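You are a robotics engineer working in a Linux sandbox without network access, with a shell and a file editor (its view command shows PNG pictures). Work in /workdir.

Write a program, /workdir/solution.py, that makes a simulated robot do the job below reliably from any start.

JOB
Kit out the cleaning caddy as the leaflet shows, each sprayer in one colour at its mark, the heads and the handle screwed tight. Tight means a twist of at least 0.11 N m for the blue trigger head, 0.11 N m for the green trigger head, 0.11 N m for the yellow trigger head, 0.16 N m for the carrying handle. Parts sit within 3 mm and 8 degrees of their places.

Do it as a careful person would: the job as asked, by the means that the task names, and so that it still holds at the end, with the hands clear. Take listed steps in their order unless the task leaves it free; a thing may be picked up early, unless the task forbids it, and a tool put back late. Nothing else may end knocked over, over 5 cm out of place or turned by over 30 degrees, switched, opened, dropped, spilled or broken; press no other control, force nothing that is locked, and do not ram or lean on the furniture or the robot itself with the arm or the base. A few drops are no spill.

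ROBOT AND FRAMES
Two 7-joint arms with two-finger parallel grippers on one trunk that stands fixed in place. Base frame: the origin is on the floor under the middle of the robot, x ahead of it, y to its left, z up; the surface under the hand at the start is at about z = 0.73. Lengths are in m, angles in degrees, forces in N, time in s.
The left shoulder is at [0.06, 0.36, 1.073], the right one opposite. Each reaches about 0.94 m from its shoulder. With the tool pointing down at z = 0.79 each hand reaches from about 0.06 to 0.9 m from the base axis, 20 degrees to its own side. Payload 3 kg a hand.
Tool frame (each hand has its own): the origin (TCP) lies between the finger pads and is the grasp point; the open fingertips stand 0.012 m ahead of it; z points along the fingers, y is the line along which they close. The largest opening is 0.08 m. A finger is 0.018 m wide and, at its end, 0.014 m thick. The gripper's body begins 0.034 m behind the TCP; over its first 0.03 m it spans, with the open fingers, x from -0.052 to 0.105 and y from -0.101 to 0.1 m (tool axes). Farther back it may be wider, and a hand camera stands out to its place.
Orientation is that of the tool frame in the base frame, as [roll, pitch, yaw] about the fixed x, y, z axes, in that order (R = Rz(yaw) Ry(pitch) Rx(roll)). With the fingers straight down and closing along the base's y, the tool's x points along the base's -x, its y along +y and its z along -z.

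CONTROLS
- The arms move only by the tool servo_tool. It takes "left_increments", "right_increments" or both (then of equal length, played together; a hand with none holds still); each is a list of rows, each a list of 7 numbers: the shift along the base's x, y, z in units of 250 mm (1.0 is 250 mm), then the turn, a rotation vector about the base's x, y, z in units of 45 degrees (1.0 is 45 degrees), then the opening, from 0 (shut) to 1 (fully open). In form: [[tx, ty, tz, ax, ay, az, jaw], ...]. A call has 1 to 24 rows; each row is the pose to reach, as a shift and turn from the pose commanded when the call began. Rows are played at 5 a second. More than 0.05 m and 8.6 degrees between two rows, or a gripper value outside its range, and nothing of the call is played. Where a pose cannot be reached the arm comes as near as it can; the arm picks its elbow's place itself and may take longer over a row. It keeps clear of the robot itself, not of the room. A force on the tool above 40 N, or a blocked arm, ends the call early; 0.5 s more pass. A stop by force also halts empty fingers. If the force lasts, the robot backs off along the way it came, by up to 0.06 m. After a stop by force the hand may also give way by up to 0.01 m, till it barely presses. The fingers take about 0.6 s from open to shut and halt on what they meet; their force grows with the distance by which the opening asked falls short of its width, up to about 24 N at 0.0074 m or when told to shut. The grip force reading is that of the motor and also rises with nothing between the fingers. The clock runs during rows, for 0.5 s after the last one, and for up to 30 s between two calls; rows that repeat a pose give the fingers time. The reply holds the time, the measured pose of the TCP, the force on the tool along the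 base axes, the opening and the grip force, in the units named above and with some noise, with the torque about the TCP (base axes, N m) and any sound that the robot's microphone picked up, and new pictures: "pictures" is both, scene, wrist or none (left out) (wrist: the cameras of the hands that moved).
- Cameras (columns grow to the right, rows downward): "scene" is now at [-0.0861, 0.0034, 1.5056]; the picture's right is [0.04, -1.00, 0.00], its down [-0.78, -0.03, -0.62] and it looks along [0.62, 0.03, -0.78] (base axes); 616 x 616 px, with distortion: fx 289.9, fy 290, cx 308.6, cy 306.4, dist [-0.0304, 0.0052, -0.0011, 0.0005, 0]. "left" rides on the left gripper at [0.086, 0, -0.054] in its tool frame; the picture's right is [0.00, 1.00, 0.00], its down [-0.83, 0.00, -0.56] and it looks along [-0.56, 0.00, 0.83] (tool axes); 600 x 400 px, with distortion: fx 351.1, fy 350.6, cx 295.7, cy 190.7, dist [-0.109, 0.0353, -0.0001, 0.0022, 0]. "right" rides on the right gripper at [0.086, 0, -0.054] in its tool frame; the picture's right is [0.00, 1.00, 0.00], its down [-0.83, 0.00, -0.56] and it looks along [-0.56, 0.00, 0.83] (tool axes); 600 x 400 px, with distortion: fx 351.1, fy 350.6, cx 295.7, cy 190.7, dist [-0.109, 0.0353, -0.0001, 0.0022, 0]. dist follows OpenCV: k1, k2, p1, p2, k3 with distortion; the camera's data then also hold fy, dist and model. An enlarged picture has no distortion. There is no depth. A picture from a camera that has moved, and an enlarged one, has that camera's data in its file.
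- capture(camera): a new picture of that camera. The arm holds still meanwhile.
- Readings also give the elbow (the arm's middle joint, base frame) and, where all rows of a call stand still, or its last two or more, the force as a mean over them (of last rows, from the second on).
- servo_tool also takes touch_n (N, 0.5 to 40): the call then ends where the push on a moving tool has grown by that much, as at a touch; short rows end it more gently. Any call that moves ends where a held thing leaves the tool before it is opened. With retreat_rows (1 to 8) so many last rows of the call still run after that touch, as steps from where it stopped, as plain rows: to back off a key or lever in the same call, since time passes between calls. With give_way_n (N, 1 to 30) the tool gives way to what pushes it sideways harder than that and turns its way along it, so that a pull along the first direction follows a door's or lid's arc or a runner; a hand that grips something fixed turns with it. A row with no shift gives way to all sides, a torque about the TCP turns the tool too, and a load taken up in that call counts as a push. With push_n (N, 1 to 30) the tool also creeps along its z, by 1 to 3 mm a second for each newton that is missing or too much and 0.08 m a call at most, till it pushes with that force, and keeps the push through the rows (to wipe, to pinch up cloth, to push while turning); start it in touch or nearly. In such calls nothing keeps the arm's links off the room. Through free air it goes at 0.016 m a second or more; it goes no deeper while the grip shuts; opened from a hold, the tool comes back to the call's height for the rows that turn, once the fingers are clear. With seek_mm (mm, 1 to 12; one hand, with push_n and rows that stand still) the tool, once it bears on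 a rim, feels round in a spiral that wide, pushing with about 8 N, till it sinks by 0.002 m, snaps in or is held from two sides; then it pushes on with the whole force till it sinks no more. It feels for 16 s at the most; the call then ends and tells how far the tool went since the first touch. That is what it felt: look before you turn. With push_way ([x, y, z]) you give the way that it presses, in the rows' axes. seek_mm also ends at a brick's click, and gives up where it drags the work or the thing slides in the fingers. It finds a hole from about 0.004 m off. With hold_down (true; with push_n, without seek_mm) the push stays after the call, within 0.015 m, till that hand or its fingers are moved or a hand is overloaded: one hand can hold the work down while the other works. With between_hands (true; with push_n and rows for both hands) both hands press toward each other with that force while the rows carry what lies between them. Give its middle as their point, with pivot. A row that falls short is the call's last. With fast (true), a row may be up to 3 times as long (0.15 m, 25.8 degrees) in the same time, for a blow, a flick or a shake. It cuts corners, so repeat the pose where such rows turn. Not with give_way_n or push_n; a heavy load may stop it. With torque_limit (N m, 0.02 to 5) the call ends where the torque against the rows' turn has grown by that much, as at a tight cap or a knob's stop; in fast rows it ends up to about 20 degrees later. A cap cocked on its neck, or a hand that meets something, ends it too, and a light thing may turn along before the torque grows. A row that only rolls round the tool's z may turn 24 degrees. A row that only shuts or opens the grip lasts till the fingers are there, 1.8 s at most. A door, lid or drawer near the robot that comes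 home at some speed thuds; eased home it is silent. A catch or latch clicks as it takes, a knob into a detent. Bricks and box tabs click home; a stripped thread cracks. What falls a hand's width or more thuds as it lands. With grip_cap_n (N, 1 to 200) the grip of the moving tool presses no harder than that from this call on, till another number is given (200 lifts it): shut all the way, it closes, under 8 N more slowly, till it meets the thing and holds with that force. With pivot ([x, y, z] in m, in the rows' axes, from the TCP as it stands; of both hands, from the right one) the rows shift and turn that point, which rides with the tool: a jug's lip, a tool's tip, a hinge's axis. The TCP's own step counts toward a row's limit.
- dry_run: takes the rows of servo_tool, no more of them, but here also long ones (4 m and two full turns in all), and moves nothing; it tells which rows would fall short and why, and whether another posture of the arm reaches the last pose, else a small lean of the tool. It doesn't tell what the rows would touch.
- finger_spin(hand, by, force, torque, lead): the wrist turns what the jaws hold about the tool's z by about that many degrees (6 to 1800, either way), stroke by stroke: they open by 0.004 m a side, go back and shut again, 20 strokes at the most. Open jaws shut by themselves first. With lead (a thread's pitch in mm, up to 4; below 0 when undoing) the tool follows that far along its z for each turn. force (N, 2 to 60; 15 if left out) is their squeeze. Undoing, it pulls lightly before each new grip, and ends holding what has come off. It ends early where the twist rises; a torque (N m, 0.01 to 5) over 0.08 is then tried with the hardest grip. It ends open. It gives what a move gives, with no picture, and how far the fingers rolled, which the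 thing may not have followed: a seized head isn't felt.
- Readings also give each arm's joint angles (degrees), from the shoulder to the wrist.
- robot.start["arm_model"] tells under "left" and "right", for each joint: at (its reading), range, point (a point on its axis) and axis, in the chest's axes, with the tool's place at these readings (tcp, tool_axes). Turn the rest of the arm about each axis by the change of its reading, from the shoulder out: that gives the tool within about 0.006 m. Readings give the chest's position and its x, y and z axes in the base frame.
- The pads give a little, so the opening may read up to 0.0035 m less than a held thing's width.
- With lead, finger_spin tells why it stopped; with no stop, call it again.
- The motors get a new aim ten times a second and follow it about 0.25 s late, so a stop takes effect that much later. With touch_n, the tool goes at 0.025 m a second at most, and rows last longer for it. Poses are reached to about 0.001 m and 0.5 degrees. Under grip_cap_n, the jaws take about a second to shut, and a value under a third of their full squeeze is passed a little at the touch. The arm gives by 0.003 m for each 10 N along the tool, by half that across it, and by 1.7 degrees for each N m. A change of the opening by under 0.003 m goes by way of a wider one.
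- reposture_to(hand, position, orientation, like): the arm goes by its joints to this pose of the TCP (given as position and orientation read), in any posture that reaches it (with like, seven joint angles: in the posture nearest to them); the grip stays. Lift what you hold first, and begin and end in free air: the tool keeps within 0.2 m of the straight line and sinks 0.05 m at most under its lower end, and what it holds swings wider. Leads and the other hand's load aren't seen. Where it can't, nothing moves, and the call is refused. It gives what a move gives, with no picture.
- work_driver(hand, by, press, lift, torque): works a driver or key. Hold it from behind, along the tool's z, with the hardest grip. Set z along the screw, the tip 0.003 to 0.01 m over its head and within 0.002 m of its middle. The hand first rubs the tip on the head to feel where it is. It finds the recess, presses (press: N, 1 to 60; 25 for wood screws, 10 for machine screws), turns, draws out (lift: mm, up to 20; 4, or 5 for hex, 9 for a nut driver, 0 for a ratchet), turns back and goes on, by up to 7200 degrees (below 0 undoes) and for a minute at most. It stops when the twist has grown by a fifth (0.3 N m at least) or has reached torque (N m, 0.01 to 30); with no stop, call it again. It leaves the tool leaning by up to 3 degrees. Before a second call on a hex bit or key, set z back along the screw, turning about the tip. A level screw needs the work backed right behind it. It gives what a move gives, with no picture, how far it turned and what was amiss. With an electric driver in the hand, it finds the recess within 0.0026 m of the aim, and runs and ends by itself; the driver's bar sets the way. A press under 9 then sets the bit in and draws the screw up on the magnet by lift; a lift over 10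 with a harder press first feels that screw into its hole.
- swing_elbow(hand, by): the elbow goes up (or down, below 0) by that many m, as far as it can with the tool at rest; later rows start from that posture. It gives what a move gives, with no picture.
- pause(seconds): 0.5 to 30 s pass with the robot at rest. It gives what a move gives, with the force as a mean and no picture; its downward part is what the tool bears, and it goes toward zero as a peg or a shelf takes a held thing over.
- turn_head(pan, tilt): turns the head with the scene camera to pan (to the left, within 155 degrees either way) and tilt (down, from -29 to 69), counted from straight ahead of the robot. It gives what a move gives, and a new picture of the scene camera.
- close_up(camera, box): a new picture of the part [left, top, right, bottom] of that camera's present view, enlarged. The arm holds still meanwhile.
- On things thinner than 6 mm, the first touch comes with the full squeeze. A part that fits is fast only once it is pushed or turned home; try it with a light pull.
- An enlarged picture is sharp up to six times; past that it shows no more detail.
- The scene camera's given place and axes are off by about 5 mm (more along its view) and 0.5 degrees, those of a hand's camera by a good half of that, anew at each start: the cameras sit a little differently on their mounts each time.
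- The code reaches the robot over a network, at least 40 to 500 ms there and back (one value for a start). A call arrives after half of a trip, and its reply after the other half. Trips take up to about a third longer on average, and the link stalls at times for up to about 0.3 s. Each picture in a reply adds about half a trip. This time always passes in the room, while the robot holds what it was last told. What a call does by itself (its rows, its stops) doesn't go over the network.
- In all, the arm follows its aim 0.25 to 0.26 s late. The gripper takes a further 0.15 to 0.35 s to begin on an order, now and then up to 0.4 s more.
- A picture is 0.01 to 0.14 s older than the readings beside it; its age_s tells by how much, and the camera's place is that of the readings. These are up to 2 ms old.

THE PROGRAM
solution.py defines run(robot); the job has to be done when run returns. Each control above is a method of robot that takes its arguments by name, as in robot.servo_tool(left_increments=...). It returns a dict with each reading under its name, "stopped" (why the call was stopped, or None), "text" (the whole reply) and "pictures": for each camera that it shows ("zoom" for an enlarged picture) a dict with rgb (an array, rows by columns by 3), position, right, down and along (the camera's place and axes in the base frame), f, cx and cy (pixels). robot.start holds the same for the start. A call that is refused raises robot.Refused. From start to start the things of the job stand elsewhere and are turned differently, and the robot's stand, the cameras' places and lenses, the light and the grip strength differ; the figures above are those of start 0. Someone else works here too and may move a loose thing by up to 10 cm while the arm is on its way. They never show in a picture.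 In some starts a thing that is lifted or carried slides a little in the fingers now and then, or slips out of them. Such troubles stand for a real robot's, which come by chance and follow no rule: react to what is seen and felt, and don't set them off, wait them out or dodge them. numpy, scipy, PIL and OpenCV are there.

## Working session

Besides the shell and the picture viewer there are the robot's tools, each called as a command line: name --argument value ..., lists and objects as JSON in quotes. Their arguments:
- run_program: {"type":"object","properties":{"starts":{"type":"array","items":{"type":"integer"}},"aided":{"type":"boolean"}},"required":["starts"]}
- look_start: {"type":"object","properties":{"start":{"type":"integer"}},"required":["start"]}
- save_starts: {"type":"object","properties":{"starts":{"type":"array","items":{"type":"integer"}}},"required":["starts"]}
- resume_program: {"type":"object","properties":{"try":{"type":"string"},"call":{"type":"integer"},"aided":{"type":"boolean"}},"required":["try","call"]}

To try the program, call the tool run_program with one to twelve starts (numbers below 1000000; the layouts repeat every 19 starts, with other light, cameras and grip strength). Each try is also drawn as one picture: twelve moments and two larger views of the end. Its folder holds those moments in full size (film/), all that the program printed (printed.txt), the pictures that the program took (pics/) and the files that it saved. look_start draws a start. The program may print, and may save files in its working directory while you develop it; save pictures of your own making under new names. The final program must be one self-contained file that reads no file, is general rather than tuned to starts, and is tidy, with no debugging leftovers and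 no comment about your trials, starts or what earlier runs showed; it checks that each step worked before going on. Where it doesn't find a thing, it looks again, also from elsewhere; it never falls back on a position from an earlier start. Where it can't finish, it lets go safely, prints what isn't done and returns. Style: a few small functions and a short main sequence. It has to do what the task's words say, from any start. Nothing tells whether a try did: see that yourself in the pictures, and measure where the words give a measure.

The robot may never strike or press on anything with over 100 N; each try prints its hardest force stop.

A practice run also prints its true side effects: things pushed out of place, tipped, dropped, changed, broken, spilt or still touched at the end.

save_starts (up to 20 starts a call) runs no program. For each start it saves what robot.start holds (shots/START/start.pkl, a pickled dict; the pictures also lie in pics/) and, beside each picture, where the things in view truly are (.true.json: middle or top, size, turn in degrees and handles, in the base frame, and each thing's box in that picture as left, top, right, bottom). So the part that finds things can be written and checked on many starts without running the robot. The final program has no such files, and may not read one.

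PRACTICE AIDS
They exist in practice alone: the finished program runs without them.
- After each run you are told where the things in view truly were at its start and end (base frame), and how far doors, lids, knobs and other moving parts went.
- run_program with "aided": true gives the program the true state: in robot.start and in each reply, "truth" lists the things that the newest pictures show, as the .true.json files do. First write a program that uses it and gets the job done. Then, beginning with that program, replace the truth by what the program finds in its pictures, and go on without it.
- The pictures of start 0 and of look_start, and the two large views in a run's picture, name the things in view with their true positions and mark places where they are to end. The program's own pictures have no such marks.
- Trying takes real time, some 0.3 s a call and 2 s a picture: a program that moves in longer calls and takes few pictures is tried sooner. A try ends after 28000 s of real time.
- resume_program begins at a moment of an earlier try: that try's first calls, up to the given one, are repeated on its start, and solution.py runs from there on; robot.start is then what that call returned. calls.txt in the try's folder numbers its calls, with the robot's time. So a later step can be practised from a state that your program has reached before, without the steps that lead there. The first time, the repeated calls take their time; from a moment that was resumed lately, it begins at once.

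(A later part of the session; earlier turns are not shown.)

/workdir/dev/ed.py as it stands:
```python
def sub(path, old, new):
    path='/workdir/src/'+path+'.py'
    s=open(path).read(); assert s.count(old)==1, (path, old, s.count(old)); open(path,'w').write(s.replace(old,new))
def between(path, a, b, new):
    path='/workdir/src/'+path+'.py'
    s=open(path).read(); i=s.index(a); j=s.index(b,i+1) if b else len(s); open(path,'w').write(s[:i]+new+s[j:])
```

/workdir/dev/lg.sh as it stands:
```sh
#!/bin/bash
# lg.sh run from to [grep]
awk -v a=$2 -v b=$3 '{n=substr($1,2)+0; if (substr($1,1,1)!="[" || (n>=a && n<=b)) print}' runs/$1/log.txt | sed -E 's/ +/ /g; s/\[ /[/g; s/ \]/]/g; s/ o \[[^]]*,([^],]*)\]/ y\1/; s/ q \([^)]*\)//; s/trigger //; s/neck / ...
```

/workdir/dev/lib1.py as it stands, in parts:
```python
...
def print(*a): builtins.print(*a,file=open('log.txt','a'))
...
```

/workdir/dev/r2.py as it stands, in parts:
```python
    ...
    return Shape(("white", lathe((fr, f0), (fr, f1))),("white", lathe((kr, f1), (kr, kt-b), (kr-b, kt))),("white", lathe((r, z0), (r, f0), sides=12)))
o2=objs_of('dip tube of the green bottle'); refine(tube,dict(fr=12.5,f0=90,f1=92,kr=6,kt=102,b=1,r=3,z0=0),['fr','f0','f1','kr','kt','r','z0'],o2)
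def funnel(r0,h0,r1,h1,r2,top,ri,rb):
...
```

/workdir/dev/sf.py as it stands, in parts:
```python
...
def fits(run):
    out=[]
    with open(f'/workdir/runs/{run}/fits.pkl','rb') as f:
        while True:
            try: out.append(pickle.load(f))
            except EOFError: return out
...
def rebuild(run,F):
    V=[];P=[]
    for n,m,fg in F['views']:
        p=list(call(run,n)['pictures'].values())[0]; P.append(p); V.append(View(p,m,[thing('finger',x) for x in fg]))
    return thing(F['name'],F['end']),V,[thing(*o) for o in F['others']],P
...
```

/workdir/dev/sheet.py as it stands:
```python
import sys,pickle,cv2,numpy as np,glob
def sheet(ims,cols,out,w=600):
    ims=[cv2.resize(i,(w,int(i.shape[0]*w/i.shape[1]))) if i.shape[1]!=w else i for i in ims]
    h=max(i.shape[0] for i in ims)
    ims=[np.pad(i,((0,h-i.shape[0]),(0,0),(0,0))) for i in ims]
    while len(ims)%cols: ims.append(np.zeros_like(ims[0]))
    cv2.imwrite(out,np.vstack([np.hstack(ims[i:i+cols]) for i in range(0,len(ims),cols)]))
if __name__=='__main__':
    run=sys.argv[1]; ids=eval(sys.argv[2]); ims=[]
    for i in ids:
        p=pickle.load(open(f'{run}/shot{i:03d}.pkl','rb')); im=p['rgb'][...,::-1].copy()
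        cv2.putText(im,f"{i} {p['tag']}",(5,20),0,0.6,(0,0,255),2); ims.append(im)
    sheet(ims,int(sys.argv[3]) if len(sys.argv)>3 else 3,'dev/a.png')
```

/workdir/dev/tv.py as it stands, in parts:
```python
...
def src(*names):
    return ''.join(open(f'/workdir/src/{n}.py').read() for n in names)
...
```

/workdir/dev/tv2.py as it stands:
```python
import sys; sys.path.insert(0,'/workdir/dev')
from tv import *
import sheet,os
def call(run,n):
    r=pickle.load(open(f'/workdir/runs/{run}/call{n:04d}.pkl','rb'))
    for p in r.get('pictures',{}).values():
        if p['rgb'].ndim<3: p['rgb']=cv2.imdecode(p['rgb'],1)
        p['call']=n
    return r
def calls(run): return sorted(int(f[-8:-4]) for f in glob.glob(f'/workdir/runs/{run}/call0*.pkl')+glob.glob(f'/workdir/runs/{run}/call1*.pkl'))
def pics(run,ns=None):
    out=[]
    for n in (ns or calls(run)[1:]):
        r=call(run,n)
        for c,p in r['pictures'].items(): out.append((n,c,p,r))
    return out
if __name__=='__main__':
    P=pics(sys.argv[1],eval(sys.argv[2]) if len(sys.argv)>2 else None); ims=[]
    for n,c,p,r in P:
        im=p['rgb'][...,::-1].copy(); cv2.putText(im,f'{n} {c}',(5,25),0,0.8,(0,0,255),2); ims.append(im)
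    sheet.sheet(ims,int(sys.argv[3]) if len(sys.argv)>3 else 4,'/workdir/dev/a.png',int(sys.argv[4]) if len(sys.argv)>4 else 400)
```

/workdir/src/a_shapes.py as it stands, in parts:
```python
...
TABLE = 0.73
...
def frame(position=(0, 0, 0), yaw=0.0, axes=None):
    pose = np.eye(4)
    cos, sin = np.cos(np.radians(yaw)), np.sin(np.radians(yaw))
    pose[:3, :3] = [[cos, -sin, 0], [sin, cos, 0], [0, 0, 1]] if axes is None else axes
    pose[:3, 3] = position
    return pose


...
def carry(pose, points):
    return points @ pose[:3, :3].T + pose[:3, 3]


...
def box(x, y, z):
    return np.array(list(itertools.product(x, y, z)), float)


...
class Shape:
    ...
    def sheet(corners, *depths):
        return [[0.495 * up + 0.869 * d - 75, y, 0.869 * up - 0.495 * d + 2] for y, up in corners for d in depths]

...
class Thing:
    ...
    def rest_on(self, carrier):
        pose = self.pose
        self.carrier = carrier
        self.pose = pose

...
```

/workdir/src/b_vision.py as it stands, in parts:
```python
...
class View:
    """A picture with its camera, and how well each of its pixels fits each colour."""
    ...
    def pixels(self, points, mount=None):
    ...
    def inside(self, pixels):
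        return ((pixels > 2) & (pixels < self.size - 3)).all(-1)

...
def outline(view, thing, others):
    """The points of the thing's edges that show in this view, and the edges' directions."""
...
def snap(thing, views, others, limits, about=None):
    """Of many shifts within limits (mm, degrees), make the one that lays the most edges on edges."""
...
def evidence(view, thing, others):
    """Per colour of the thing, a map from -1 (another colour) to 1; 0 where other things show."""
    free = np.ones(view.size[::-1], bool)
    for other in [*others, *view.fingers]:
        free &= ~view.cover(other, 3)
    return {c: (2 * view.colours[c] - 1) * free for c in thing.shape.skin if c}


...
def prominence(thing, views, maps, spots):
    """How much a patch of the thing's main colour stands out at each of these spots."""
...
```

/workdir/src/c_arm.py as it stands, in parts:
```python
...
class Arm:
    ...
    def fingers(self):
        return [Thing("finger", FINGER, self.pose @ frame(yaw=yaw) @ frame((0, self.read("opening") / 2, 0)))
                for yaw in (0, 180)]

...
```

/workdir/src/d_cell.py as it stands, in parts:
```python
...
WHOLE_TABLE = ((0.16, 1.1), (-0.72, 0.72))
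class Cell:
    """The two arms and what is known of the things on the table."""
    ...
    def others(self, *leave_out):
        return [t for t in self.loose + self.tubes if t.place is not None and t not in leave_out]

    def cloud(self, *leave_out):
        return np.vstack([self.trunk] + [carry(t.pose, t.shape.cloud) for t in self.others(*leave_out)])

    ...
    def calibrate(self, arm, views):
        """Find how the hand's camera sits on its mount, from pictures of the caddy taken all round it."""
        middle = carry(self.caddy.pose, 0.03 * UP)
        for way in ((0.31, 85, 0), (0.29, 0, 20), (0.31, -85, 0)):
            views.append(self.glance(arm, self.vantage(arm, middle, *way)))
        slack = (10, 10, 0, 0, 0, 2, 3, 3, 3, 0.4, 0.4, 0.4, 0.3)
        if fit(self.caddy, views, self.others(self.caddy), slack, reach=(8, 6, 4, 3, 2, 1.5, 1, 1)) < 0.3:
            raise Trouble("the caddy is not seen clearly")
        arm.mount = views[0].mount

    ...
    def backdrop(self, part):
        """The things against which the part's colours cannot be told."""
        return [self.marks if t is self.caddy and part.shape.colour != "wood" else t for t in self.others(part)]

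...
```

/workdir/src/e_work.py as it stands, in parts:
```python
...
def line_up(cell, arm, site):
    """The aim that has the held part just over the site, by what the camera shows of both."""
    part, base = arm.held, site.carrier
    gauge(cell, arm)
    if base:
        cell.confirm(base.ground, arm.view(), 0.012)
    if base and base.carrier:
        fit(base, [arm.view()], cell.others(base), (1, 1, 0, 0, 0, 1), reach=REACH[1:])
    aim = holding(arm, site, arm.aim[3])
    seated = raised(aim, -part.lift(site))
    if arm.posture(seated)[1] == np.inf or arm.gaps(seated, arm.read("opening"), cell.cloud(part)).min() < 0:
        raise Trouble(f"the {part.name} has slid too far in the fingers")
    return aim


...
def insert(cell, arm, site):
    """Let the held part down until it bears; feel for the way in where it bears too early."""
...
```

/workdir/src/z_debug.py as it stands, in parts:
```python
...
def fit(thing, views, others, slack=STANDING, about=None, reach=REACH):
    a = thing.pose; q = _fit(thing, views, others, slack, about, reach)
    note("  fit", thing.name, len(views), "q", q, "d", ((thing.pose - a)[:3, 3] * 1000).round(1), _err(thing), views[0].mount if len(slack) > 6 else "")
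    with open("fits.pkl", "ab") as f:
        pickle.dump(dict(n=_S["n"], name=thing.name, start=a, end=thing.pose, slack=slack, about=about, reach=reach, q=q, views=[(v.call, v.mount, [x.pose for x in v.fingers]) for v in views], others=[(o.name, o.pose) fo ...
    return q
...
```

```bash
cd /workdir; cat dev/o3.txt | cut -c1-900; for s in 104 105 106 107 108 109 110 111; do echo == $s; W=130 dev/lg.sh 021_start$s 0 999 "HARNESS|SETBACK|identified|cpu"; done
```

```text
0 79s | bb~90@0.70,0.20 VIA-bb:l8/12>-64 bb:l2/24 | gb~90@0.54,0.02C VIA-gb:l6/-24>66 gb:l3/24 | yb~90@0.60,-0.10C VIA-yb:l11/-12>78 yb:r0 | br~0@0.49,0.19 br:l1 | gr~0@0.35,0.32 gr:l2/12 | yr~0@0.53,0.02C yr:l2 | t~84@0.62,0.29 FAIL there is no room t | t~84@0.57,0.25 FAIL there is no room t | t~84@0.58,0.05C VIA-bru:r2 VIA-fun:l0 FAIL there is no room t | bh~75@0.66,0.02C FAIL there is no room t | gh~75@0.54,-0.38 VIA-gh:r12/0>63 gh:r2 | yh~75@0.55,-0.10C VIA-han:r3 VIA-fun:r0 FAIL there is no room t | han~94@0.53,-0.02C FAIL there is no room t | bru~90@0.35,0.03 VIA-bru:r7/44>-46 bru:l2/-12 | pum~90@0.60,-0.27 VIA-pum:r7/-34>56 pum:r7/34 | fun~112@0.51,-0.21 VIA-fun:l10/-24>64 fun:l12/55
3 180s | bb~90@0.63,0.13 VIA-bru:r0 VIA-bb:l12/0>76 bb:l0 | gb~90@0.46,0.13C VIA-gb:l6/44>-46 gb:l0 | yb~90@0.29,0.18 VIA-yb:l7/34>-56 yb:r1 | br~0@0.37,0.33 br:l2/12 | gr~0@0.38,0.20 gr:l1 | yr~0@0.40,0.26 yr:l1 | t~84@0.57,0.33 FAIL there is no room t | t~84@0.52,0.05C FAIL there is no room t | t~84@0.56,0.21 VIA-rac:l0 FAIL there is no room t | bh~102@0.42,-0.21 VIA-yh:r4/-12 VIA-bh:r14/-24>66 bh:l1 | gh~102@0.35,-0.29 VIA-gh:r12/-24>66 gh:r3/12 (gh:l0) | yh~102@0.29,0.11 VIA-yh:l12/44>-46 VIA-yh:l1 yh:l1 | han~94@0.66,-0.21 VIA-han:r15/44>-50 han:r1 | bru~90@0.58,-0.10 VIA-bru:r9/24 VIA-bru:r7/44>-46 bru:r3/-12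 | pum~90@0.55,-0.37 VIA-pum:r7/-34>49 pum:r6/34 | fun~112@0.67,-0.26 VIA-fun:r10/44>-44 fun:l11/-44
6 268s | bb~90@0.42,0.06 VIA-yb:l0 VIA-bb:r10/0>76 bb:l0 | gb~90@0.34,0.10 VIA-gb:r7/34>-49 gb:l0 | yb~90@0.57,0.05 FAIL there is no room t | br~0@0.50,0.28 br:l3/-12 | gr~0@0.47,-0.18C gr:r1 | yr~0@0.42,0.09 yr:l1 | t~84@0.33,-0.09C VIA-yh:l2 VIA-han:l3 FAIL there is no room t | t~84@0.51,0.08 VIA-yh:l0 FAIL there is no room t | t~84@0.58,0.02 VIA-rac:l1 FAIL there is no room t | bh~75@0.28,-0.24 VIA-bh:l9/0>63 bh:r1 | gh~102@0.47,-0.25 VIA-bru:r0 VIA-gh:r11/-24>66 gh:r1 | yh~102@0.60,0.40 VIA-rac:l1 VIA-han:r4/-12 VIA-yh:l14/-24>66 yh:l1 | han~94@0.43,-0.32 VIA-han:r9/34>-60 han:r1 | bru~90@0.52,0.03 VIA-rac:l1 VIA-bru:r7/24>-46 bru:r2/-12 | pum~90@0.61,-0.40 VIA-pum:r7/-34>42 VIA-pum:r1 pum:l10/34 | fun~112@0.48,-0.26 VIA-fun:r12/-24>64 fun:r8/-44
9 133s | bb~90@0.44,0.18 VIA-gb:l3/24 VIA-bb:l8/-24>66 bb:r0 | gb~90@0.46,0.27 VIA-gb:l7/34>-56 gb:l3/24 | yb~90@0.62,-0.08C VIA-yb:r13/0>76 yb:r0 | br~0@0.51,0.21 br:r2 | gr~0@0.49,0.01C gr:r1 | yr~0@0.50,-0.12C yr:r1 | t~84@0.53,0.19 FAIL there is no room t | t~84@0.64,0.11C FAIL there is no room t | t~84@0.50,0.34 VIA-rac:l1 FAIL there is no room t | bh~102@0.44,-0.20 VIA-fun:r0 VIA-bh:l11/-24>66 bh:l6/34 (bh:r1) | gh~102@0.42,-0.35 VIA-yh:l4 VIA-gh:l14/-24>66 gh:l1 | yh~75@0.42,-0.12 VIA-yh:r7/-34>41 yh:r1 | han~94@0.49,-0.02C VIA-han:r12/34>-60 han:r0 | bru~90@0.42,-0.30 VIA-bru:r9/0>70 bru:r5/-12 | pum~90@0.73,-0.27 VIA-pum:r7/-24>52 pum:r7/34 | fun~112@0.37,0.05 VIA-fun:r10/44>-44 fun:l13/55
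12 266s | bb~90@0.33,0.23 VIA-bb:r9/12>-64 bb:r0 | gb~90@0.55,0.32 VIA-gb:l6 VIA-gb:l6/34>-56 gb:l0 | yb~90@0.79,0.40 VIA-yb:l10/0>76 yb:l0 | br~0@0.61,-0.06C br:r4/12 | gr~0@0.53,0.26 gr:l1 | yr~0@0.42,0.25 yr:l1 | t~84@0.59,0.15 FAIL there is no room t | t~84@0.50,-0.01C VIA-yh:l0 FAIL there is no room t | t~84@0.69,0.18 VIA-rac:l0 FAIL there is no room t | bh~102@0.43,-0.22 VIA-fun:r0 VIA-bh:r12/44>-46 bh:r1 | gh~75@0.58,-0.22 VIA-gh:r8/-12>57 gh:l1 | yh~102@0.54,0.14 VIA-rac:l0 VIA-fun:l0 FAIL there is no room t | han~94@0.74,-0.16 VIA-han:r9/-24>70 han:r4/-24 (han:l0) | bru~90@0.67,-0.13 VIA-bru:r9/-12>68 bru:l5 | pum~90@0.57,-0.29 VIA-pum:r7/44>-39 pum:r6/34 | fun~112@0.49,-0.11 VIA-fun:r6/0>1 VIA-fun:l10/-24>64 fun:r10/-44
15 214s | bb~90@0.59,0.14 VIA-bb:r8 VIA-bb:l9/0>76 bb:l0 | gb~90@0.43,0.53 VIA-gb:l7/34>-56 gb:l0 | yb~90@0.39,-0.06C VIA-yb:r6/44>-46 yb:r0 | br~0@0.49,0.17 br:l2 | gr~0@0.36,0.19 gr:r1 | yr~0@0.32,-0.01C yr:r1 | t~84@0.56,0.18 FAIL there is no room t | t~84@0.51,0.20 FAIL there is no room t | t~84@0.40,0.15 VIA-rac:l0 FAIL there is no room t | bh~102@0.56,-0.14 VIA-han:r0 VIA-bru:l3/24 VIA-pum:r2/24 VIA-yh:l3/12 FAIL there is no room t | gh~102@0.47,-0.16 VIA-gh:l17/44>-46 gh:l1 | yh~75@0.22,-0.15 VIA-yh:l9/0>63 yh:l1 | han~94@0.42,0.24 VIA-han:l9/34>-60 han:r0 | bru~90@0.40,0.24 VIA-bru:l9/0>70 bru:l3/-12 | pum~90@0.54,-0.18 VIA-pum:r5 VIA-pum:r7/-34>56 pum:r6/34 | fun~112@0.67,-0.38 VIA-fun:r9/-24>64 fun:r12/55
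18 257s | bb~90@0.58,0.03 VIA-bb:l7/24>-66 bb:l0 | gb~90@0.36,0.02C VIA-gb:l7/-12>78 gb:l1/12 | yb~90@0.45,-0.19C VIA-yb:l11/-34>56 yb:l1/12 | br~0@0.41,0.20 br:l1 | gr~0@0.35,0.08 gr:l3 | yr~0@0.33,-0.08 yr:r2 | t~84@0.47,0.11 FAIL there is no room t | t~84@0.54,-0.11 VIA-han:r0 FAIL there is no room t | t~84@0.54,-0.14 FAIL there is no room t | bh~102@0.33,-0.22 VIA-yh:l5/-12 VIA-gh:r3/24 VIA-pum:r0 FAIL there is no room t | gh~102@0.58,-0.20 VIA-pum:r1/12 FAIL there is no room t | yh~75@0.63,-0.07 VIA-yh:l11/0>63 yh:l7/-24 (yh:r0) | han~94@0.38,0.15 VIA-han:l12/24>-70 han:l5/34 (han:l0) | bru~90@0.67,-0.44 VIA-bru:r7/24>-46 bru:r2 | pum~90@0.45,-0.29 VIA-pum:l13/44>-32 pum:l7/44 | fun~112@0.42,-0.38 VIA-fun:r6/0>-1 VIA-fun:r9/-24>64 VIA-fun:r0 fun:l12/55
== 104
[79 233] HARNESS green tube 11 18 [0.61 0.16 1. -29.03 -0.03]
[81 240] SETBACK test drop
[144 468] cpu 52.58
== 105
[70 224] HARNESS blue tube 6 14 [0.69 0.1 0.98 -71.91 -0.01]
[72 229] SETBACK test drop
[83 269] identified blue tube 0.88 [666.02 102.64 732.18] 83.71 None
[107 341] cpu 42.44
== 106
[55 183] HARNESS green ring 3 12 [0.32 0.13 0.84 -16.96 0.]
[57 187] SETBACK test drop
[63 203] identified green ring 0.92 [322.59 122.44 730.] 0.00 None
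[73 238] SETBACK the yellow ring has moved
[74 242] SETBACK the yellow ring has moved
[85 272] HARNESS blue tube 4 13 [0.48 0.14 0.98 59.33 0.]
[87 275] SETBACK test drop
[161 568] cpu 55.28
== 107
[38 134] HARNESS yellow bottle 11 17 [0.73 0.11 0.97 -32.24 -0.]
[40 140] SETBACK test drop
[53 198] identified yellow bottle 0.64 [724.35 110.18 760.64] 0.39 None
[80 280] HARNESS yellow ring 6 16 [0.45 0.3 0.88 -164.19 -0.01]
[82 285] SETBACK test drop
[94 327] identified yellow ring 0.73 [452.98 298.04 730.] 0.00 None
[138 465] SETBACK the blue head cannot be lined up
[174 594] cpu 58.00
== 108
[37 118] HARNESS yellow bottle 7 16 [0.58 -0.05 0.97 -26.21 0.]
[39 122] SETBACK test drop
[46 144] identified yellow bottle 0.70 [562.65 -63.81 730.] 0.00 None
[99 293] HARNESS yellow tube 12 20 [0.54 0.04 1. -62.8 0.16]
[101 298] SETBACK test drop
[111 333] identified yellow tube 0.66 [621.44 7.35 729.75] 84.36 None
[128 387] cpu 46.39
== 109
[23 85] HARNESS blue bottle 5 18 [0.33 0.28 0.95 53.44 0.]
[25 90] SETBACK test drop
[72 270] SETBACK the arm fell short
[118 447] cpu 51.02
== 110
[39 134] HARNESS yellow bottle 4 18 [0.42 0.23 0.95 1.42 0.]
[41 138] SETBACK test drop
[47 156] identified yellow bottle 0.67 [415.08 233. 730.] 0.00 None
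[60 201] HARNESS blue ring 7 16 [0.44 0.25 0.88 -29.06 0.02]
[62 208] SETBACK test drop
[68 225] identified blue ring 0.84 [453.42 222.97 730.] 0.00 None
[83 293] SETBACK the green ring has slid too far in the fingers
[87 303] cpu 37.37
== 111
[29 99] HARNESS green bottle 15 22 [0.61 0.01 0.97 5.38 -0.08]
[31 106] SETBACK test drop
[42 148] identified green bottle 0.76 [708.4 18.22 752.24] 90.14 None
[52 181] cpu 29.01
```

```bash
cd /workdir; W=190 dev/lg.sh 021_start107 126 140 | grep -v shows | cut -c1-190 | head -70
```

```text
[126 427] L 6 p [0.7197,0.0734,0.9043] y56.0 F [0.2,-0.1,0.1] w 24.5 
[126 427] fit caddy q0.91 d [-0. -0.2 0.] ERR [-0.3 0. 0.] yaw 0.3
[126 427] fit yellow tube q0.69 d [0.1 -0.1 0.2] ERR [-0.1 -0.9 0.6] yaw 0.0 tilt 0.5/0 
[126 427] settled yellow tube 0.69 [0.06 -0.06 0.18] 0.53 0.48
[126 427] fit yellow tube q0.69 d [0.5 0.5 0.] ERR [0. -0.7 0.4] yaw 0.0
[126 427] ADVANCE
[126 427] plan blue head right 1.51 0.02 [0.41 -0.28 0.77 -24.71 0.] [0.54 -0.01 0.88 42.41 0.] 0.00 0.00 blue bottle
[127 431] L 14 p [0.4794,0.522,1.0999] y119.9 F [0.1,0.4,-1.1] w 24.5 
[128 435] R 16 p [0.4051,-0.2787,0.8176] y155.2 F [-0.7,-0.5,-0.4] w 36.0 
[128 435] fit blue head q0.64 d [-6. 0.7 0.] ERR [-6.9 -0.8 0.3] yaw -0.7
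[128 435] fit blue head q0.78 d [0. 0.5 0.] ERR [-8.7 -0. 0.3] yaw -0.9
[128 435] fit blue head q0.77 d [-0. -0.1 0.] ERR [-8.7 -0. 0.3] yaw -0.9
[129 439] R 13 t6 p [0.3967,-0.2773,0.7735] y155.2 F [0.2,-0.1,0.2] w 36.0 
[129 439] fit blue head q0.69 d [-1.1 0.7 0.] ERR [-9.9 0.7 0.3] yaw -0.7
[129 439] fit blue head q0.68 d [-0.5 0.4 0.] ERR [-9.9 0.7 0.3] yaw -0.7
[129 439] fit blue head q0.70 d [0.3 -0.1 0.] ERR [-9.9 0.7 0.3] yaw -0.7
[130 441] R 2 p [0.3977,-0.277,0.7735] y155.2 F [-0.5,-0.7,0.9] w 19.5 
[131 446] R 19 p [0.5384,-0.0109,0.9265] y-137.7 F [0.2,0.3,-1.2] w 19.5 
[131 446] fit blue head q0.27 d [1.1 0.6 -0.] ERR [-5.6 -5.5 0.2] yaw 0.2 tilt 1.0/0 
[131 446] fit blue head q0.34 d [1.7 -0.2 1.8] ERR [-5.9 -6.3 1.8] yaw 0.3 tilt 2.7/0 
[131 446] fit blue head q0.57 d [1.1 1.8 -0.7] ERR [-15.1 -13.1 7.5] yaw 0.6 tilt 4.2/0 
[131 446] fit blue head q0.53 d [0. -0.1 0.6] ERR [-15.7 -13.8 6.1] yaw 0.6 tilt 5.9/0 
[131 446] fit blue head q0.30 d [-1.3 -3.2 1.2] ERR [-5.8 -6.4 0.7] yaw 0.5 tilt 6.5/0 
[131 446] fit blue head q0.54 d [1.9 0.4 1.2] ERR [-12.6 -12.8 15.4] yaw 1.0 tilt 11.0/0 
[131 446] fit blue head q0.58 d [-0.4 -0.5 1.4] ERR [-9.1 -10. 16.5] yaw 1.5 tilt 18.7/0 
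[131 446] fit blue head q0.27 d [-1. 0.2 2.2] ERR [-8.9 -8. 4.] yaw 0.5 tilt 7.3/0 
[131 446] fit blue head q0.38 d [-0.5 -1. 1.8] ERR [-2.3 -4.3 12.4] yaw -0.5 tilt 8.7/0 
[131 446] fit blue head q0.45 d [-0.8 -0. 1.] ERR [-11.8 -13.3 16.8] yaw -1.1 tilt 13.3/0 
[131 446] fit blue head q0.26 d [3. 0.9 0.6] ERR [-0.6 -1.7 -1.8] yaw 0.8 tilt 18.1/0 
[131 446] fit blue head q0.64 d [0.4 0.5 -1.] ERR [-10.6 -11.9 15.4] yaw 1.4 tilt 13.3/0 
[131 446] fit blue head q0.61 d [-0.1 0. -0.4] ERR [-10.1 -11.5 11.7] yaw 1.3 tilt 10.5/0 
[131 446] fit blue head q0.32 d [-0.1 1.1 2.3] ERR [-10. -9. 6.1] yaw 0.7 tilt 13.9/0 
[131 446] fit blue head q0.38 d [0. -0.7 0.8] ERR [-13.7 -12.2 11.7] yaw 0.8 tilt 21.4/0 
[131 446] fit blue head q0.45 d [-0.5 0.1 1.3] ERR [-21.2 -19.7 18.3] yaw -0.6 tilt 19.6/0 
[131 446] fit caddy q0.47 d [-0.9 -5.9 0.] ERR [-1.2 -5.9 0.] yaw -1.0
[131 446] fit caddy q0.74 d [-0.1 0.6 0.] ERR [-2. -6.9 0.] yaw -0.3
[131 446] fit caddy q0.73 d [0.1 0.4 0.] ERR [-2. -6.9 0.] yaw -0.3
[131 446] fit blue bottle q0.79 d [0. -0.6 0.] ERR [-2.4 -7. 0.1] yaw -0.5
[132 450] R 9 t5 p [0.5403,-0.0098,0.8836] y-139.7 F [-0.2,0.4,0.5] w 19.5 8 (right hand): the force on the tool changed by as much as was a 
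[133 452] R 2 p [0.5421,-0.0083,0.9002] y-139.6 F [0.6,0.8,0.0] w 19.5 
[133 452] fit blue head q0.61 d [-0.4 -0.2 0.] ERR [-8.6 -9.2 18.] yaw 1.6 tilt 4.4/12 
[133 452] fit blue head q0.58 d [-1.5 -1.2 -2.6] ERR [-8.9 -9.6 15.7] yaw 1.6 tilt 4.6/12 
[133 452] fit blue head q0.69 d [-0.1 -0. 0.7] ERR [-8.6 -9.2 13.1] yaw 1.6 tilt 4.5/12 
[133 452] fit blue head q0.69 d [-0.5 -0.4 -0.1] ERR [-8.6 -9.3 13.3] yaw 1.6 tilt 4.5/12 
[133 452] fit blue head q0.50 d [-0.6 -0.6 3.] ERR [-8.8 -9.4 18.7] yaw 1.5 tilt 8.6/12 
[133 452] fit blue head q0.70 d [-1.4 -1.2 0.7] ERR [-8.6 -9.2 13.1] yaw 1.4 tilt 4.4/12 
[133 452] fit blue head q0.70 d [-0.4 -0.3 0.1] ERR [-8.6 -9.2 13.3] yaw 1.4 tilt 4.4/12 
[133 452] fit blue head q0.47 d [1. 0.4 -3.3] ERR [-7.2 -7.9 17.1] yaw 1.5 tilt 9.7/12 
[133 452] fit blue head q0.65 d [-0.4 -0.7 0.5] ERR [-5.9 -7.3 15.2] yaw 1.7 tilt 4.2/12 
[133 452] fit blue head q0.66 d [-0.5 0.1 -0.1] ERR [-10.1 -10.9 19.4] yaw 1.8 tilt 6.4/12 
[133 452] fit blue head q0.44 d [0.2 -0.3 1.8] ERR [-8.3 -9. 14.7] yaw 1.7 tilt 17.1/12 
[133 452] fit blue head q0.61 d [-0.6 -0.3 -1.] ERR [-7.3 -8.2 23.3] yaw 1.8 tilt 9.2/12 
[133 452] fit blue head q0.63 d [-0.8 -1.3 1.9] ERR [-7.8 -9.3 11.9] yaw 1.7 tilt 5.6/12 
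[133 452] fit blue head q0.46 d [0.9 0.8 -0.8] ERR [-6.8 -7.7 22.] yaw 1.6 tilt 16.0/12 
[133 452] fit blue head q0.45 d [1.8 1.2 0.7] ERR [-1.7 -3.7 18.3] yaw 2.1 tilt 13.7/12 
[133 452] fit blue head q0.50 d [-1.2 -1.5 -0.3] ERR [-1.1 -3.4 18.8] yaw 2.1 tilt 12.2/12 
[133 452] fit caddy q0.69 d [0.5 -0.3 0.] ERR [-1.6 -7.2 0.] yaw -0.3
[133 452] fit caddy q0.71 d [-0.1 -0. 0.] ERR [-1.6 -7.2 0.] yaw -0.3
[133 452] fit caddy q0.71 d [-0.4 -0.2 0.] ERR [-1.6 -7.2 0.] yaw -0.3
[133 452] fit blue bottle q0.80 d [-0.7 0.3 0.] ERR [-2.6 -7. 0.1] yaw -0.3
[134 455] R 5 t5 p [0.5399,-0.011,0.8861] y-139.2 F [0.5,0.8,0.7] w 19.5 5 (right hand): the force on the tool changed by as much as was a 
[135 457] R 2 p [0.5406,-0.0099,0.9031] y-139.2 F [0.0,-0.2,-0.2] w 19.5 
[135 457] fit blue head q0.58 d [0.5 -0.2 -0.] ERR [-9.6 -9.7 12.8] yaw 0.9 tilt 2.9/8 
[135 457] fit blue head q0.60 d [-0.4 -0.8 -0.9] ERR [-9.9 -10. 12.1] yaw 0.9 tilt 3.0/8 
[135 457] fit blue head q0.61 d [0.3 0.6 -0.1] ERR [-9.8 -10. 12.2] yaw 0.9 tilt 3.3/8 
[135 457] fit blue head q0.65 d [-0.6 -0.7 0.] ERR [-10.3 -10.7 11.4] yaw 1.1 tilt 4.5/8 
[135 457] fit blue head q0.52 d [-0.9 -1.1 1.9] ERR [-10.1 -10.1 12.5] yaw 0.9 tilt 7.9/8 
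[135 457] fit blue head q0.66 d [-0.8 -1.4 1.1] ERR [-7.9 -8.7 14.] yaw 1.2 tilt 6.0/8 
[135 457] fit blue head q0.64 d [-2.3 -1.8 -0.4] ERR [-9.9 -10.7 11.2] yaw 1.3 tilt 4.9/8 
[135 457] fit blue head q0.52 d [1.7 0.3 -3.8] ERR [-9.4 -9.8 11.3] yaw 0.9 tilt 7.4/8 
```

```bash
cd /workdir; W=170 dev/lg.sh 021_start110 75 87 | grep -v shows | awk '!/fit green ring/ || ++n[$1]<=2' | head -60
```

```text
[75 252] L 9 t4 p [0.5746,-0.0228,0.8565] y-175.3 F [1.1,0.3,0.2] w 35.8 5 (left hand): the force on the tool changed by as much as was as 
[75 252] miss blue ring [-0.23 -1.07 26.01]
[76 271] L 2 {'push_n': 6, 'seek_mm': 3} p [0.5716,-0.019,0.8321] y-176.1 F [3.5,-2.6,5.3] Tz -0.07 w 35.8 (the left tool went since the first touch: [-0.0041, 0.0033, 0.
[76 271] miss blue ring [-2.94 2.67 1.62]
[76 271] miss blue ring [-2.94 2.67 1.62]
[77 273] L 2 p [0.5696,-0.0181,0.8281] y-175.8 F [0.2,0.2,0.2] w 49.9 
[78 275] L 6 p [0.5708,-0.0173,0.8751] y-175.8 F [-0.2,-0.5,-0.6] w 49.9 
[78 275] fit caddy q0.99 d [-0. -0. 0.] ERR [-0.1 -0. 0.] yaw 0.1
[78 275] fit blue ring q0.96 d [-0.6 0.1 -0.3] ERR [0.7 0.6 -0.7] yaw 0.0 tilt 1.9/0 
[78 275] settled blue ring 0.96 [-0.61 0.1 -0.3] 1.86 -2.25
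[78 275] fit blue ring q0.97 d [-1. 0.1 0.] ERR [0.5 0.6 -0.4] yaw 0.0
[78 275] ADVANCE
[78 275] plan green ring left 1.77 0.04 [0.34 0.2 0.75 0.85 12.] [0.48 -0.06 0.83 4.99 12.] 0.00 0.00 green bottle
[79 280] L 13 p [0.3518,0.2024,0.7907] y-179.1 F [-0.5,-1.2,-0.4] w 51.8 
[79 280] fit green ring q0.97 d [0.4 -0.3 0.] ERR [0.9 0.5 -0.4] yaw 0.0
[80 283] L 12 t6 p [0.3419,0.1989,0.7438] y-179.1 F [0.6,-0.5,0.0] w 51.8 12 (left hand): the force on the tool changed by as much as was a 
[80 283] fit green ring q0.77 d [0.3 -0.2 0.] ERR [1.2 0.4 -0.4] yaw 0.0
[80 283] fit green ring q0.77 d [-0.2 0.1 0.] ERR [1.2 0.4 -0.4] yaw 0.0
[81 286] L 2 p [0.3419,0.1989,0.7439] y-179.1 F [-1.1,-0.9,-1.0] w 36.6 
[82 290] L 15 p [0.4864,-0.0577,0.8917] y-175.2 F [-0.3,-0.3,-0.5] w 36.6 
[82 290] fit green ring q0.80 d [0.8 0.4 0.] ERR [1.3 0.7 -0.6] yaw 0.0 tilt 2.8/0 
[82 290] fit green ring q0.81 d [0.9 0.4 -0.1] ERR [1.4 0.7 -0.7] yaw 0.0 tilt 3.0/0 
[82 290] fit caddy q0.92 d [0.3 0.2 0.] ERR [0.2 0.2 0.] yaw 0.1
[82 290] fit green bottle q0.92 d [-0.4 -0.1 0.] ERR [0.9 -0.1 0.1] yaw 0.1
[83 293] L 7 t5 p [0.4818,-0.056,0.862] y-174.7 F [0.1,0.8,0.0] w 36.6 
[83 293] fit green ring q0.81 d [-0.7 -0.1 -0.] ERR [0.6 0.3 -0.3] yaw 0.0 tilt 0.3/3 
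[83 293] fit green ring q0.86 d [-0.2 -0. -0.5] ERR [1. 0.4 -0.8] yaw 0.0 tilt 0.7/3 
[83 293] fit caddy q0.90 d [-0.1 -0.1 0.] ERR [0. 0.1 0.] yaw 0.1
[83 293] fit green bottle q0.96 d [-0. 0. 0.] ERR [0.7 -0.2 0.1] yaw -0.0
[83 293] SETBACK the green ring has slid too far in the fingers
[83 293] ADVANCE
[84 296] L 24 t3 p [0.481,-0.0556,0.8301] y-174.7 F [1.0,-0.6,0.3] w 36.6 8 (left hand): the force on the tool changed by as much as was as 
[85 297] L 2 p [0.4812,-0.0556,0.8305] y-174.7 F [0.1,-0.4,0.3] w 50.7 
[86 299] L 5 p [0.491,-0.0554,0.875] y-174.7 F [-0.9,-0.5,0.4] w 50.7 
[87 303] L 16 p [0.4821,0.5195,1.0995] y119.6 F [0.4,-0.2,-0.8] w 50.7 
[87 303] cpu 37.37
```

```bash
cd /workdir; W=210 dev/lg.sh 021_start107 0 17 "caddy| R | L " | cut -c1-200; for r in runs/021_* runs/020_*; do echo $(basename $r | cut -c10-) $(grep -E "fit caddy [6-9] q" $r/log.txt | head -4 | grep "\]$" | sed -E 's/.* q ([0-9.]+) d \[[^]]*\]/q\1/; s/ +/ /g; s/tilt [^ ]*//'); done | cut -c1-230
```

```text
[1 3] R 9 p [0.4798,-0.5184,1.0995] y-119.7 F [0.2,-0.3,-0.5] w 80.4 
[2 5] L 6 p [0.393,0.2602,1.119] y179.8 F [-0.3,-0.3,-0.7] w 80.1 
[3 8] L 7 p [0.5948,0.2592,1.092] y-179.9 F [-0.3,0.3,0.7] w 80.1 
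[4 11] L 10 p [0.4082,0.4886,1.0744] y120.2 F [0.7,0.2,-0.3] w 80.1 
[5 12] L 3 p [0.4803,0.5199,1.0997] y120.2 F [0.3,0.3,0.5] w 80.1 
[6 15] R 10 p [0.3935,-0.2613,1.1199] y179.6 F [0.1,-0.5,0.7] w 80.4 
[7 18] R 7 p [0.5948,-0.2611,1.0917] y179.9 F [0.9,-0.1,0.2] w 80.4 
[8 21] R 10 p [0.4077,-0.4887,1.0738] y-120.0 F [0.7,0.2,-0.5] w 80.4 
[9 22] R 3 p [0.4797,-0.5198,1.1004] y-120.0 F [0.3,0.4,0.7] w 80.4 
[11 22] search caddy 8 (2.36 0.73 0.62 0.59 0.53)
[11 22] fit caddy 8 q 0.56 d [-0.2 0.1 0.] ERR [8.2 3. 0.] yaw 0.8
[11 22] fit caddy 2 q 0.98 d [0. 0. 0.] ERR [8.2 3. 0.] yaw 0.8 tilt 0.0/0 [0.02 -2.18 2.28 -0.16 0.03 0.05 0.]
[12 30] R 14 p [0.6918,-0.082,0.9626] y-63.9 F [-0.3,-1.0,1.1] w 80.4 
[13 33] R 13 p [0.6467,-0.0081,0.9622] y-149.1 F [-1.0,0.1,0.9] w 80.4 
[14 37] R 13 p [0.6019,0.0677,0.9637] y126.1 F [-0.4,-0.3,-0.4] w 80.4 
[14 37] fit caddy 6 q 0.53 d [-1.6 -4.8 0.] ERR [6.6 -1.8 0.] yaw 0.0 tilt 0.0/0 [1.35 -3.95 -2.41 -0.71 -0.35 0.28 0.32]
[15 42] R 16 p [0.4802,-0.5209,1.0997] y-119.6 F [0.8,0.5,-0.4] Tz -0.08 w 80.4 
[16 45] L 14 p [0.6912,0.0691,0.9631] y63.0 F [0.7,1.1,0.0] w 80.1 
[17 49] L 13 p [0.6451,-0.0035,0.9616] y148.1 F [0.1,0.4,0.6] w 80.1 
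104 q0.95 ERR [ 0.3 -0.1 0. ] yaw -0.4 [-0.95 1.44 4.42 -0.13 -0.08 0.25 -0.02] q0.95 ERR [ 0.1 -0.6 0. ] yaw -0.5 [-2.24 2.3 1.84 0.03 -0.18 0.08 -0.22]
105 q0.56 ERR [-0.9 4.9 0. ] yaw -0.5 [ 3.14 1.21 -1.47 -0.24 -0.17 0.84 -0.05] q0.91 ERR [0.5 0.6 0. ] yaw 0.3 [-1.67 -0.5 -3.67 0.12 -0.22 -0.15 -0.09]
106 q0.94 ERR [ 0.3 -0.2 0. ] yaw -0.2 [ 0.69 1.63 -3.15 -0.11 -0.07 0. -0.18] q0.90 ERR [-0.4 -0.2 0. ] yaw -0.3 [-1.13 -0.33 -0.77 0.04 -0.15 -0.21 0.09]
107 q0.53 ERR [ 6.6 -1.8 0. ] yaw 0.0 [ 1.35 -3.95 -2.41 -0.71 -0.35 0.28 0.32] q0.88 ERR [-0.4 0.2 0. ] yaw 0.3 [-0.26 3.61 -1.93 0.02 -0.34 0.26 -0.22]
108 q0.90 ERR [0.1 0.2 0. ] yaw 0.0 [-1.32 3.6 -4.97 -0.02 -0.07 -0. -0.22] q0.92 ERR [0.3 0.2 0. ] yaw -0.0 [ 1.76 3.08 1.57 -0.02 0.02 0.16 -0.33]
109 q0.94 ERR [ 0.3 -0.8 0. ] yaw -0.3 [ 0.6 0.67 -8.32 -0.16 0.03 -0.04 -0.31] q0.95 ERR [ 0.7 -0.8 0. ] yaw -0.4 [-2.54 3.11 2.31 -0.25 0.32 0.22 -0.11]
110 q0.96 ERR [-0. -0. 0.] yaw 0.0 [-1.68 0.77 -1.49 0.04 -0.02 0.18 -0.03] q0.93 ERR [-0.3 -0.3 0. ] yaw 0.0 [ 0.38 0.87 -1.37 -0.02 0.11 -0.13 -0.03]
111 q0.95 ERR [-0.1 -0.1 0. ] yaw 0.3 [-1.39 1.76 1.89 -0.17 0.29 -0. -0.15] q0.88 ERR [-0.4 -0.2 0. ] yaw 0.5 [-3.09 -0.36 -2.02 0.3 0.59 -0.23 -0.22]
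100 q0.91 [-0.83 0.32 -4.44 0.06 -0.17 0.13 -0.12] q0.94 [-0.95 -1.62 1.71 -0.06 -0.1 0.32 -0.01]
101 q0.95 [ 0.57 2.57 -1.53 -0.27 -0.01 -0.04 -0.03] q0.93 [-0.8 1.28 -0.77 -0.08 0.15 -0.26 0.09]
102 q0.86 [ 1.44 0.75 1.62 -0.06 -0.05 0.3 0.11] q0.92 [ 3.83 4.2 0.17 -0.25 -0.32 0.01 -0.24]
103 q0.95 [-0.64 0.73 -2.04 -0. -0.05 0.18 0.01] q0.93 [-1.84 0.09 -5.45 0.43 0.35 0.01 -0.1 ]
```

```bash
cd /workdir; cat > dev/x.py <<'E'
import sys,time; sys.path.insert(0,'/workdir/dev')
from sf import *
np.set_printoptions(precision=1,suppress=True,linewidth=200)
for run in ('021_start105','021_start107'):
    F=[F for F in fits(run) if F['name']=='caddy' and len(F['slack'])==13 and F['slack'][0]==10][0]
    t,V,O,P=rebuild(run,F); print([v[0] for v in F['views']])
    for mode in ('plain','snap','close','snapclose'):
      out=[]
      for sh in ((0,0),(7,0),(-7,0),(0,7),(0,-7)):
        t0=time.time(); t.pose=frame((sh[0]/1000,sh[1]/1000,0))@F['start']
        for v in V: v.mount=np.zeros(7)
        if 'snap' in mode: snap(t,V[-3:],O,(15,15,0,0,0,2))
        if 'close' in mode: fit(t,V[-3:],O,F['slack'],reach=(8,6,4,3)); 
        for v in V: v.mount=V[-1].mount
        q=fit(t,V,O,F['slack'],reach=F['reach']); out.append(round(q,2))
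      print(run,mode,out,V[0].mount,round(time.time()-t0,1))
E
python dev/x.py
```

```text
[6, 7, 8, 12, 13, 14]
021_start105 plain [0.56, 0.94, 0.44, 0.41, 0.94] [ 1.1  4.   1.  -0.4 -0.1  0.1  0. ] 0.1
021_start105 snap [0.94, 0.94, 0.94, 0.94, 0.94] [ 1.1  4.   1.  -0.4 -0.1  0.1  0. ] 0.2
021_start105 close [0.94, 0.94, 0.55, 0.51, 0.94] [ 1.1  4.   1.  -0.4 -0.1  0.1  0. ] 0.2
021_start105 snapclose [0.94, 0.94, 0.94, 0.94, 0.94] [ 1.1  4.   1.  -0.4 -0.1  0.1  0. ] 0.2
[6, 7, 8, 12, 13, 14]
021_start107 plain [0.53, 0.43, 0.92, 0.32, 0.54] [ 1.8 -2.7 -2.1 -0.6 -0.3  0.3  0.3] 0.2
021_start107 snap [0.92, 0.92, 0.92, 0.92, 0.92] [ 4.7  3.8  0.1 -0.1 -0.   0.1  0.1] 0.2
021_start107 close [0.92, 0.53, 0.92, 0.27, 0.92] [ 4.7  3.8  0.1 -0.1 -0.   0.1  0.1] 0.2
021_start107 snapclose [0.92, 0.92, 0.92, 0.92, 0.92] [ 4.7  3.9  0.1 -0.1 -0.   0.1  0. ] 0.2
```

```bash
cd /workdir; python - <<'E'
import sys; sys.path.insert(0,'dev')
from ed import *
sub('d_cell','''        slack = (10, 10, 0, 0, 0, 2, 3, 3, 3, 0.4, 0.4, 0.4, 0.3)
        if fit(self.caddy, views, self.others(self.caddy), slack, reach=(8, 6, 4, 3, 2, 1.5, 1, 1)) < 0.3:''','''        others, slack = self.others(self.caddy), (10, 10, 0, 0, 0, 2, 3, 3, 3, 0.4, 0.4, 0.4, 0.3)
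        snap(self.caddy, views[-3:], others, (20, 20, 0, 0, 0, 3))
        if fit(self.caddy, views, others, slack, reach=(8, 6, 4, 3, 2, 1.5, 1, 1)) < 0.65:''')
sub('e_work','cell.cloud(part)).min() < 0:','cell.cloud(part)).min() < -0.004:')
E
W=130 dev/lg.sh 021_start109 25 30 | head -16; W=130 dev/lg.sh 021_start109 69 73 " L | R |SETB"; W=130 dev/lg.sh 021_start106 87 93 | head -18;  python dev/tv2.py 021_start109 "[27,28,29,30]" 4 400; cp dev/a.png dev/b.png;  python dev/tv2.py 021_start106 "[89,90,91,92]" 4 400; python -c "
import cv2,numpy as np; cv2.imwrite('dev/a.png',np.vstack([cv2.imread('dev/b.png'),cv2.imread('dev/a.png')]))"
```

```text
[25 90] R 2 p [0.4124,0.1949,0.9553] y-129.1 F [0.7,0.3,0.3] w 0.0 
[25 90] SETBACK test drop
[25 90] ADVANCE
[26 91] R 2 p [0.4124,0.1949,0.9552] y-129.1 F [-0.1,-0.1,-0.5] w 14.1 
[27 93] R 5 p [0.4104,0.1952,1.0003] y-129.1 F [-0.5,-0.4,-0.1] w 14.1 
[28 97] R 19 p [0.4823,-0.5195,1.1004] y-119.8 F [0.2,-0.4,0.8] w 14.1 
[29 102] L 17 p [0.3622,0.1201,0.9515] y-124.9 F [-0.9,-0.3,-0.1] w 79.7 
[30 105] L 12 p [0.428,0.1948,0.9915] y175.1 F [0.2,-1.3,-0.4] w 79.7 
[69 259] R 10 p [0.4094,-0.4873,1.0753] y-119.8 F [-0.2,-0.3,-0.9] w 79.5 
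[70 263] R 10 p [0.594,-0.2623,1.0887] y-180.0 F [-0.7,-0.8,-0.4] w 79.5 
[71 266] R 8 p [0.3229,-0.3268,1.1015] y129.9 F [-0.3,-1.0,0.0] w 79.5 
[72 270] R 9 p [0.6478,-0.2852,1.1006] y110.0 F [-0.3,-0.2,-0.3] w 79.5 
[72 270] SETBACK the arm fell short
[73 274] R 18 p [0.4708,-0.5224,1.0981] y-119.6 F [-0.2,0.5,-0.5] w 79.5 
[87 275] R 2 p [0.4469,0.0743,0.9809] y-120.6 F [0.4,1.2,0.5] w 0.0 
[87 275] SETBACK test drop
[87 275] ADVANCE
[88 277] R 2 p [0.447,0.0743,0.9809] y-120.6 F [-0.3,0.3,0.1] w 13.9 
[89 279] R 5 p [0.4467,0.0743,1.0276] y-120.6 F [0.4,-0.5,-0.2] w 13.9 
[90 283] R 15 p [0.4786,-0.5201,1.1002] y-120.0 F [0.3,0.4,0.1] w 13.9 
[91 286] L 15 p [0.3743,0.0065,0.9696] y-136.2 F [-0.4,-0.1,-0.3] w 79.6 
[92 290] L 15 p [0.4612,0.0695,0.9903] y163.5 F [0.5,-0.2,0.1] w 79.6 
[93 294] L 15 p [0.4228,0.1702,0.9699] y103.5 F [0.2,-0.1,0.2] w 79.6 
```

```bash
cd /workdir; cat > dev/rp.py <<'E'
import sys,time; sys.path.insert(0,'/workdir/dev')
from tv2 import *
exec(src('a_shapes','b_vision','c_arm','d_cell','e_work')); g=globals()
np.set_printoptions(precision=2,suppress=True,linewidth=200)
def note(*a): pass
class Fake:
    def __init__(s,st): s.start=st
def load(run,n):
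    cell=Cell(Fake(pickle.load(open(f'/workdir/runs/{run}/call0000.pkl','rb'))))
    f=[f for f in sorted(glob.glob(f'/workdir/runs/{run}/state*.pkl')) if int(f[-8:-4])<=n][-1]
    st=pickle.load(open(f,'rb')); by={t.name:t for t in cell.loose+cell.tubes}; by[None]=None
    for a in cell.arms: vars(a).update(st['arms'][a.side]); by[a.side]=a; a.reply=call(run,int(f[-8:-4]))
    for name,d in st['things'].items(): vars(by[name]).update({**d,'carrier':by[d['carrier']]})
    for t in cell.loose+cell.tubes:
        if t.carrier in cell.arms: t.rest_on(None)
    for s in cell.steps: s[:]=[p for p in s if p.name in st['todo']]
    cell.by=by; return cell
def views(cell,run,ns):
    out=[]
    for n in ns:
        r=call(run,n)
        for a in cell.arms:
            if a.side in r['pictures']:
                a.reply=r; v=View(r['pictures'][a.side],a.mount,a.fingers()); v.n=n; v.pic=r['pictures'][a.side]; out.append(v)
    return out
def crop(v,ts,others,w,pad=25):
    px=v.pixels(carry(ts[0].pose,ts[0].shape.corners)); lo=px.min(0)-pad; hi=px.max(0)+pad; c=(lo+hi)/2; h=max((hi-lo).max(),20); s=w/h; o=c-h/2
    im=cv2.warpAffine(v.pic['rgb'][...,::-1],np.array([[s,0,-o[0]*s],[0,s,-o[1]*s]]),(w,w),flags=cv2.INTER_CUBIC)
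    for t in ts:
        pts,_=outline(v,t,others)
        for u in v.pixels(pts): cv2.circle(im,tuple(((u-o)*s).round().astype(int)),1,(255,0,255),-1)
    return im
def show(ims,cols,w): sheet.sheet(ims,cols,'/workdir/dev/a.png',w)
E
cat > dev/x.py <<'E'
from rp import *
for run,n,name,rng,true in (('021_start109',25,'blue bottle',range(29,72),(0.33,0.277,0.778)),('021_start104',81,'dip tube of the green bottle',range(84,143),(0.789,0.194,0.74))):
    cell=load(run,n); p=cell.by[name]; V=views(cell,run,rng); print(run,p.middle,len(V))
    print(' spots',[tuple((v.eye+0.25*v.given[:3,2])[:2].round(2).tolist()) for v in V][::3])
    for k in (4,8,12,len(V)):
        vs=V[:k]; spots = box(*[np.arange(*span, 0.008) for span in WHOLE_TABLE], TABLE + np.array([0.012, 0.04, 0.07]))
        maps=[evidence(v,p,cell.backdrop(p)) for v in vs]; sc=prominence(p,vs,maps,spots[:,None])[:,0]; near=np.linalg.norm((spots-true)[:,:2],axis=1)<0.04
        print(k,'best',spots[sc.argmax()],sc.max().round(2),'true',sc[near].max().round(2),'seen in',sum(v.inside(v.pixels(np.array(true))) for v in vs))
    if 'tube' in name: ims=[cv2.resize(np.hstack([v.pic['rgb'][...,::-1],np.repeat((255*np.maximum(m['white'],0)).astype(np.uint8)[...,None],3,2)]),(750,250)) for v,m in zip(V,maps) if v.inside(v.pixels(np.array(true)))][:6]
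cv2.imwrite('/workdir/dev/a.png',np.vstack([np.hstack(ims[i:i+2]) for i in range(0,len(ims)-1,2)]))
E
cd dev; python x.py
```

```text
021_start109 [0.41 0.19 0.91] 33
 spots [(0.4, 0.17), (0.44, 0.19), (0.39, 0.29), (0.29, 0.32), (0.37, 0.25), (0.39, 0.28), (0.31, 0.31), (0.44, 0.44), (0.66, 0.19), (0.66, -0.2), (0.43, -0.44)]
4 best [0.34 0.28 0.74] 0.67 true 0.67 seen in 4
8 best [0.34 0.28 0.74] 1.42 true 1.42 seen in 8
12 best [0.34 0.28 0.74] 1.92 true 1.92 seen in 12
33 best [0.34 0.28 0.74] 3.9 true 3.9 seen in 26
021_start104 [0.6  0.04 0.96] 47
 spots [(0.59, 0.02), (0.63, 0.04), (0.4, 0.06), (0.4, 0.07), (0.53, -0.0), (0.59, -0.01), (0.31, -0.08), (0.3, -0.08), (0.33, 0.06), (0.33, 0.07), (0.31, 0.19), (0.3, 0.19), (0.77, 0.14), (0.44, -0.44), (0.27, 0.07), (0.27, 0.08)]
4 best [0.75 0.18 0.74] 0.73 true 0.73 seen in 3
8 best [0.75 0.18 0.74] 1.23 true 1.23 seen in 6
12 best [0.75 0.18 0.74] 1.53 true 1.53 seen in 8
47 best [0.75 0.18 0.74] 4.42 true 4.42 seen in 18
```

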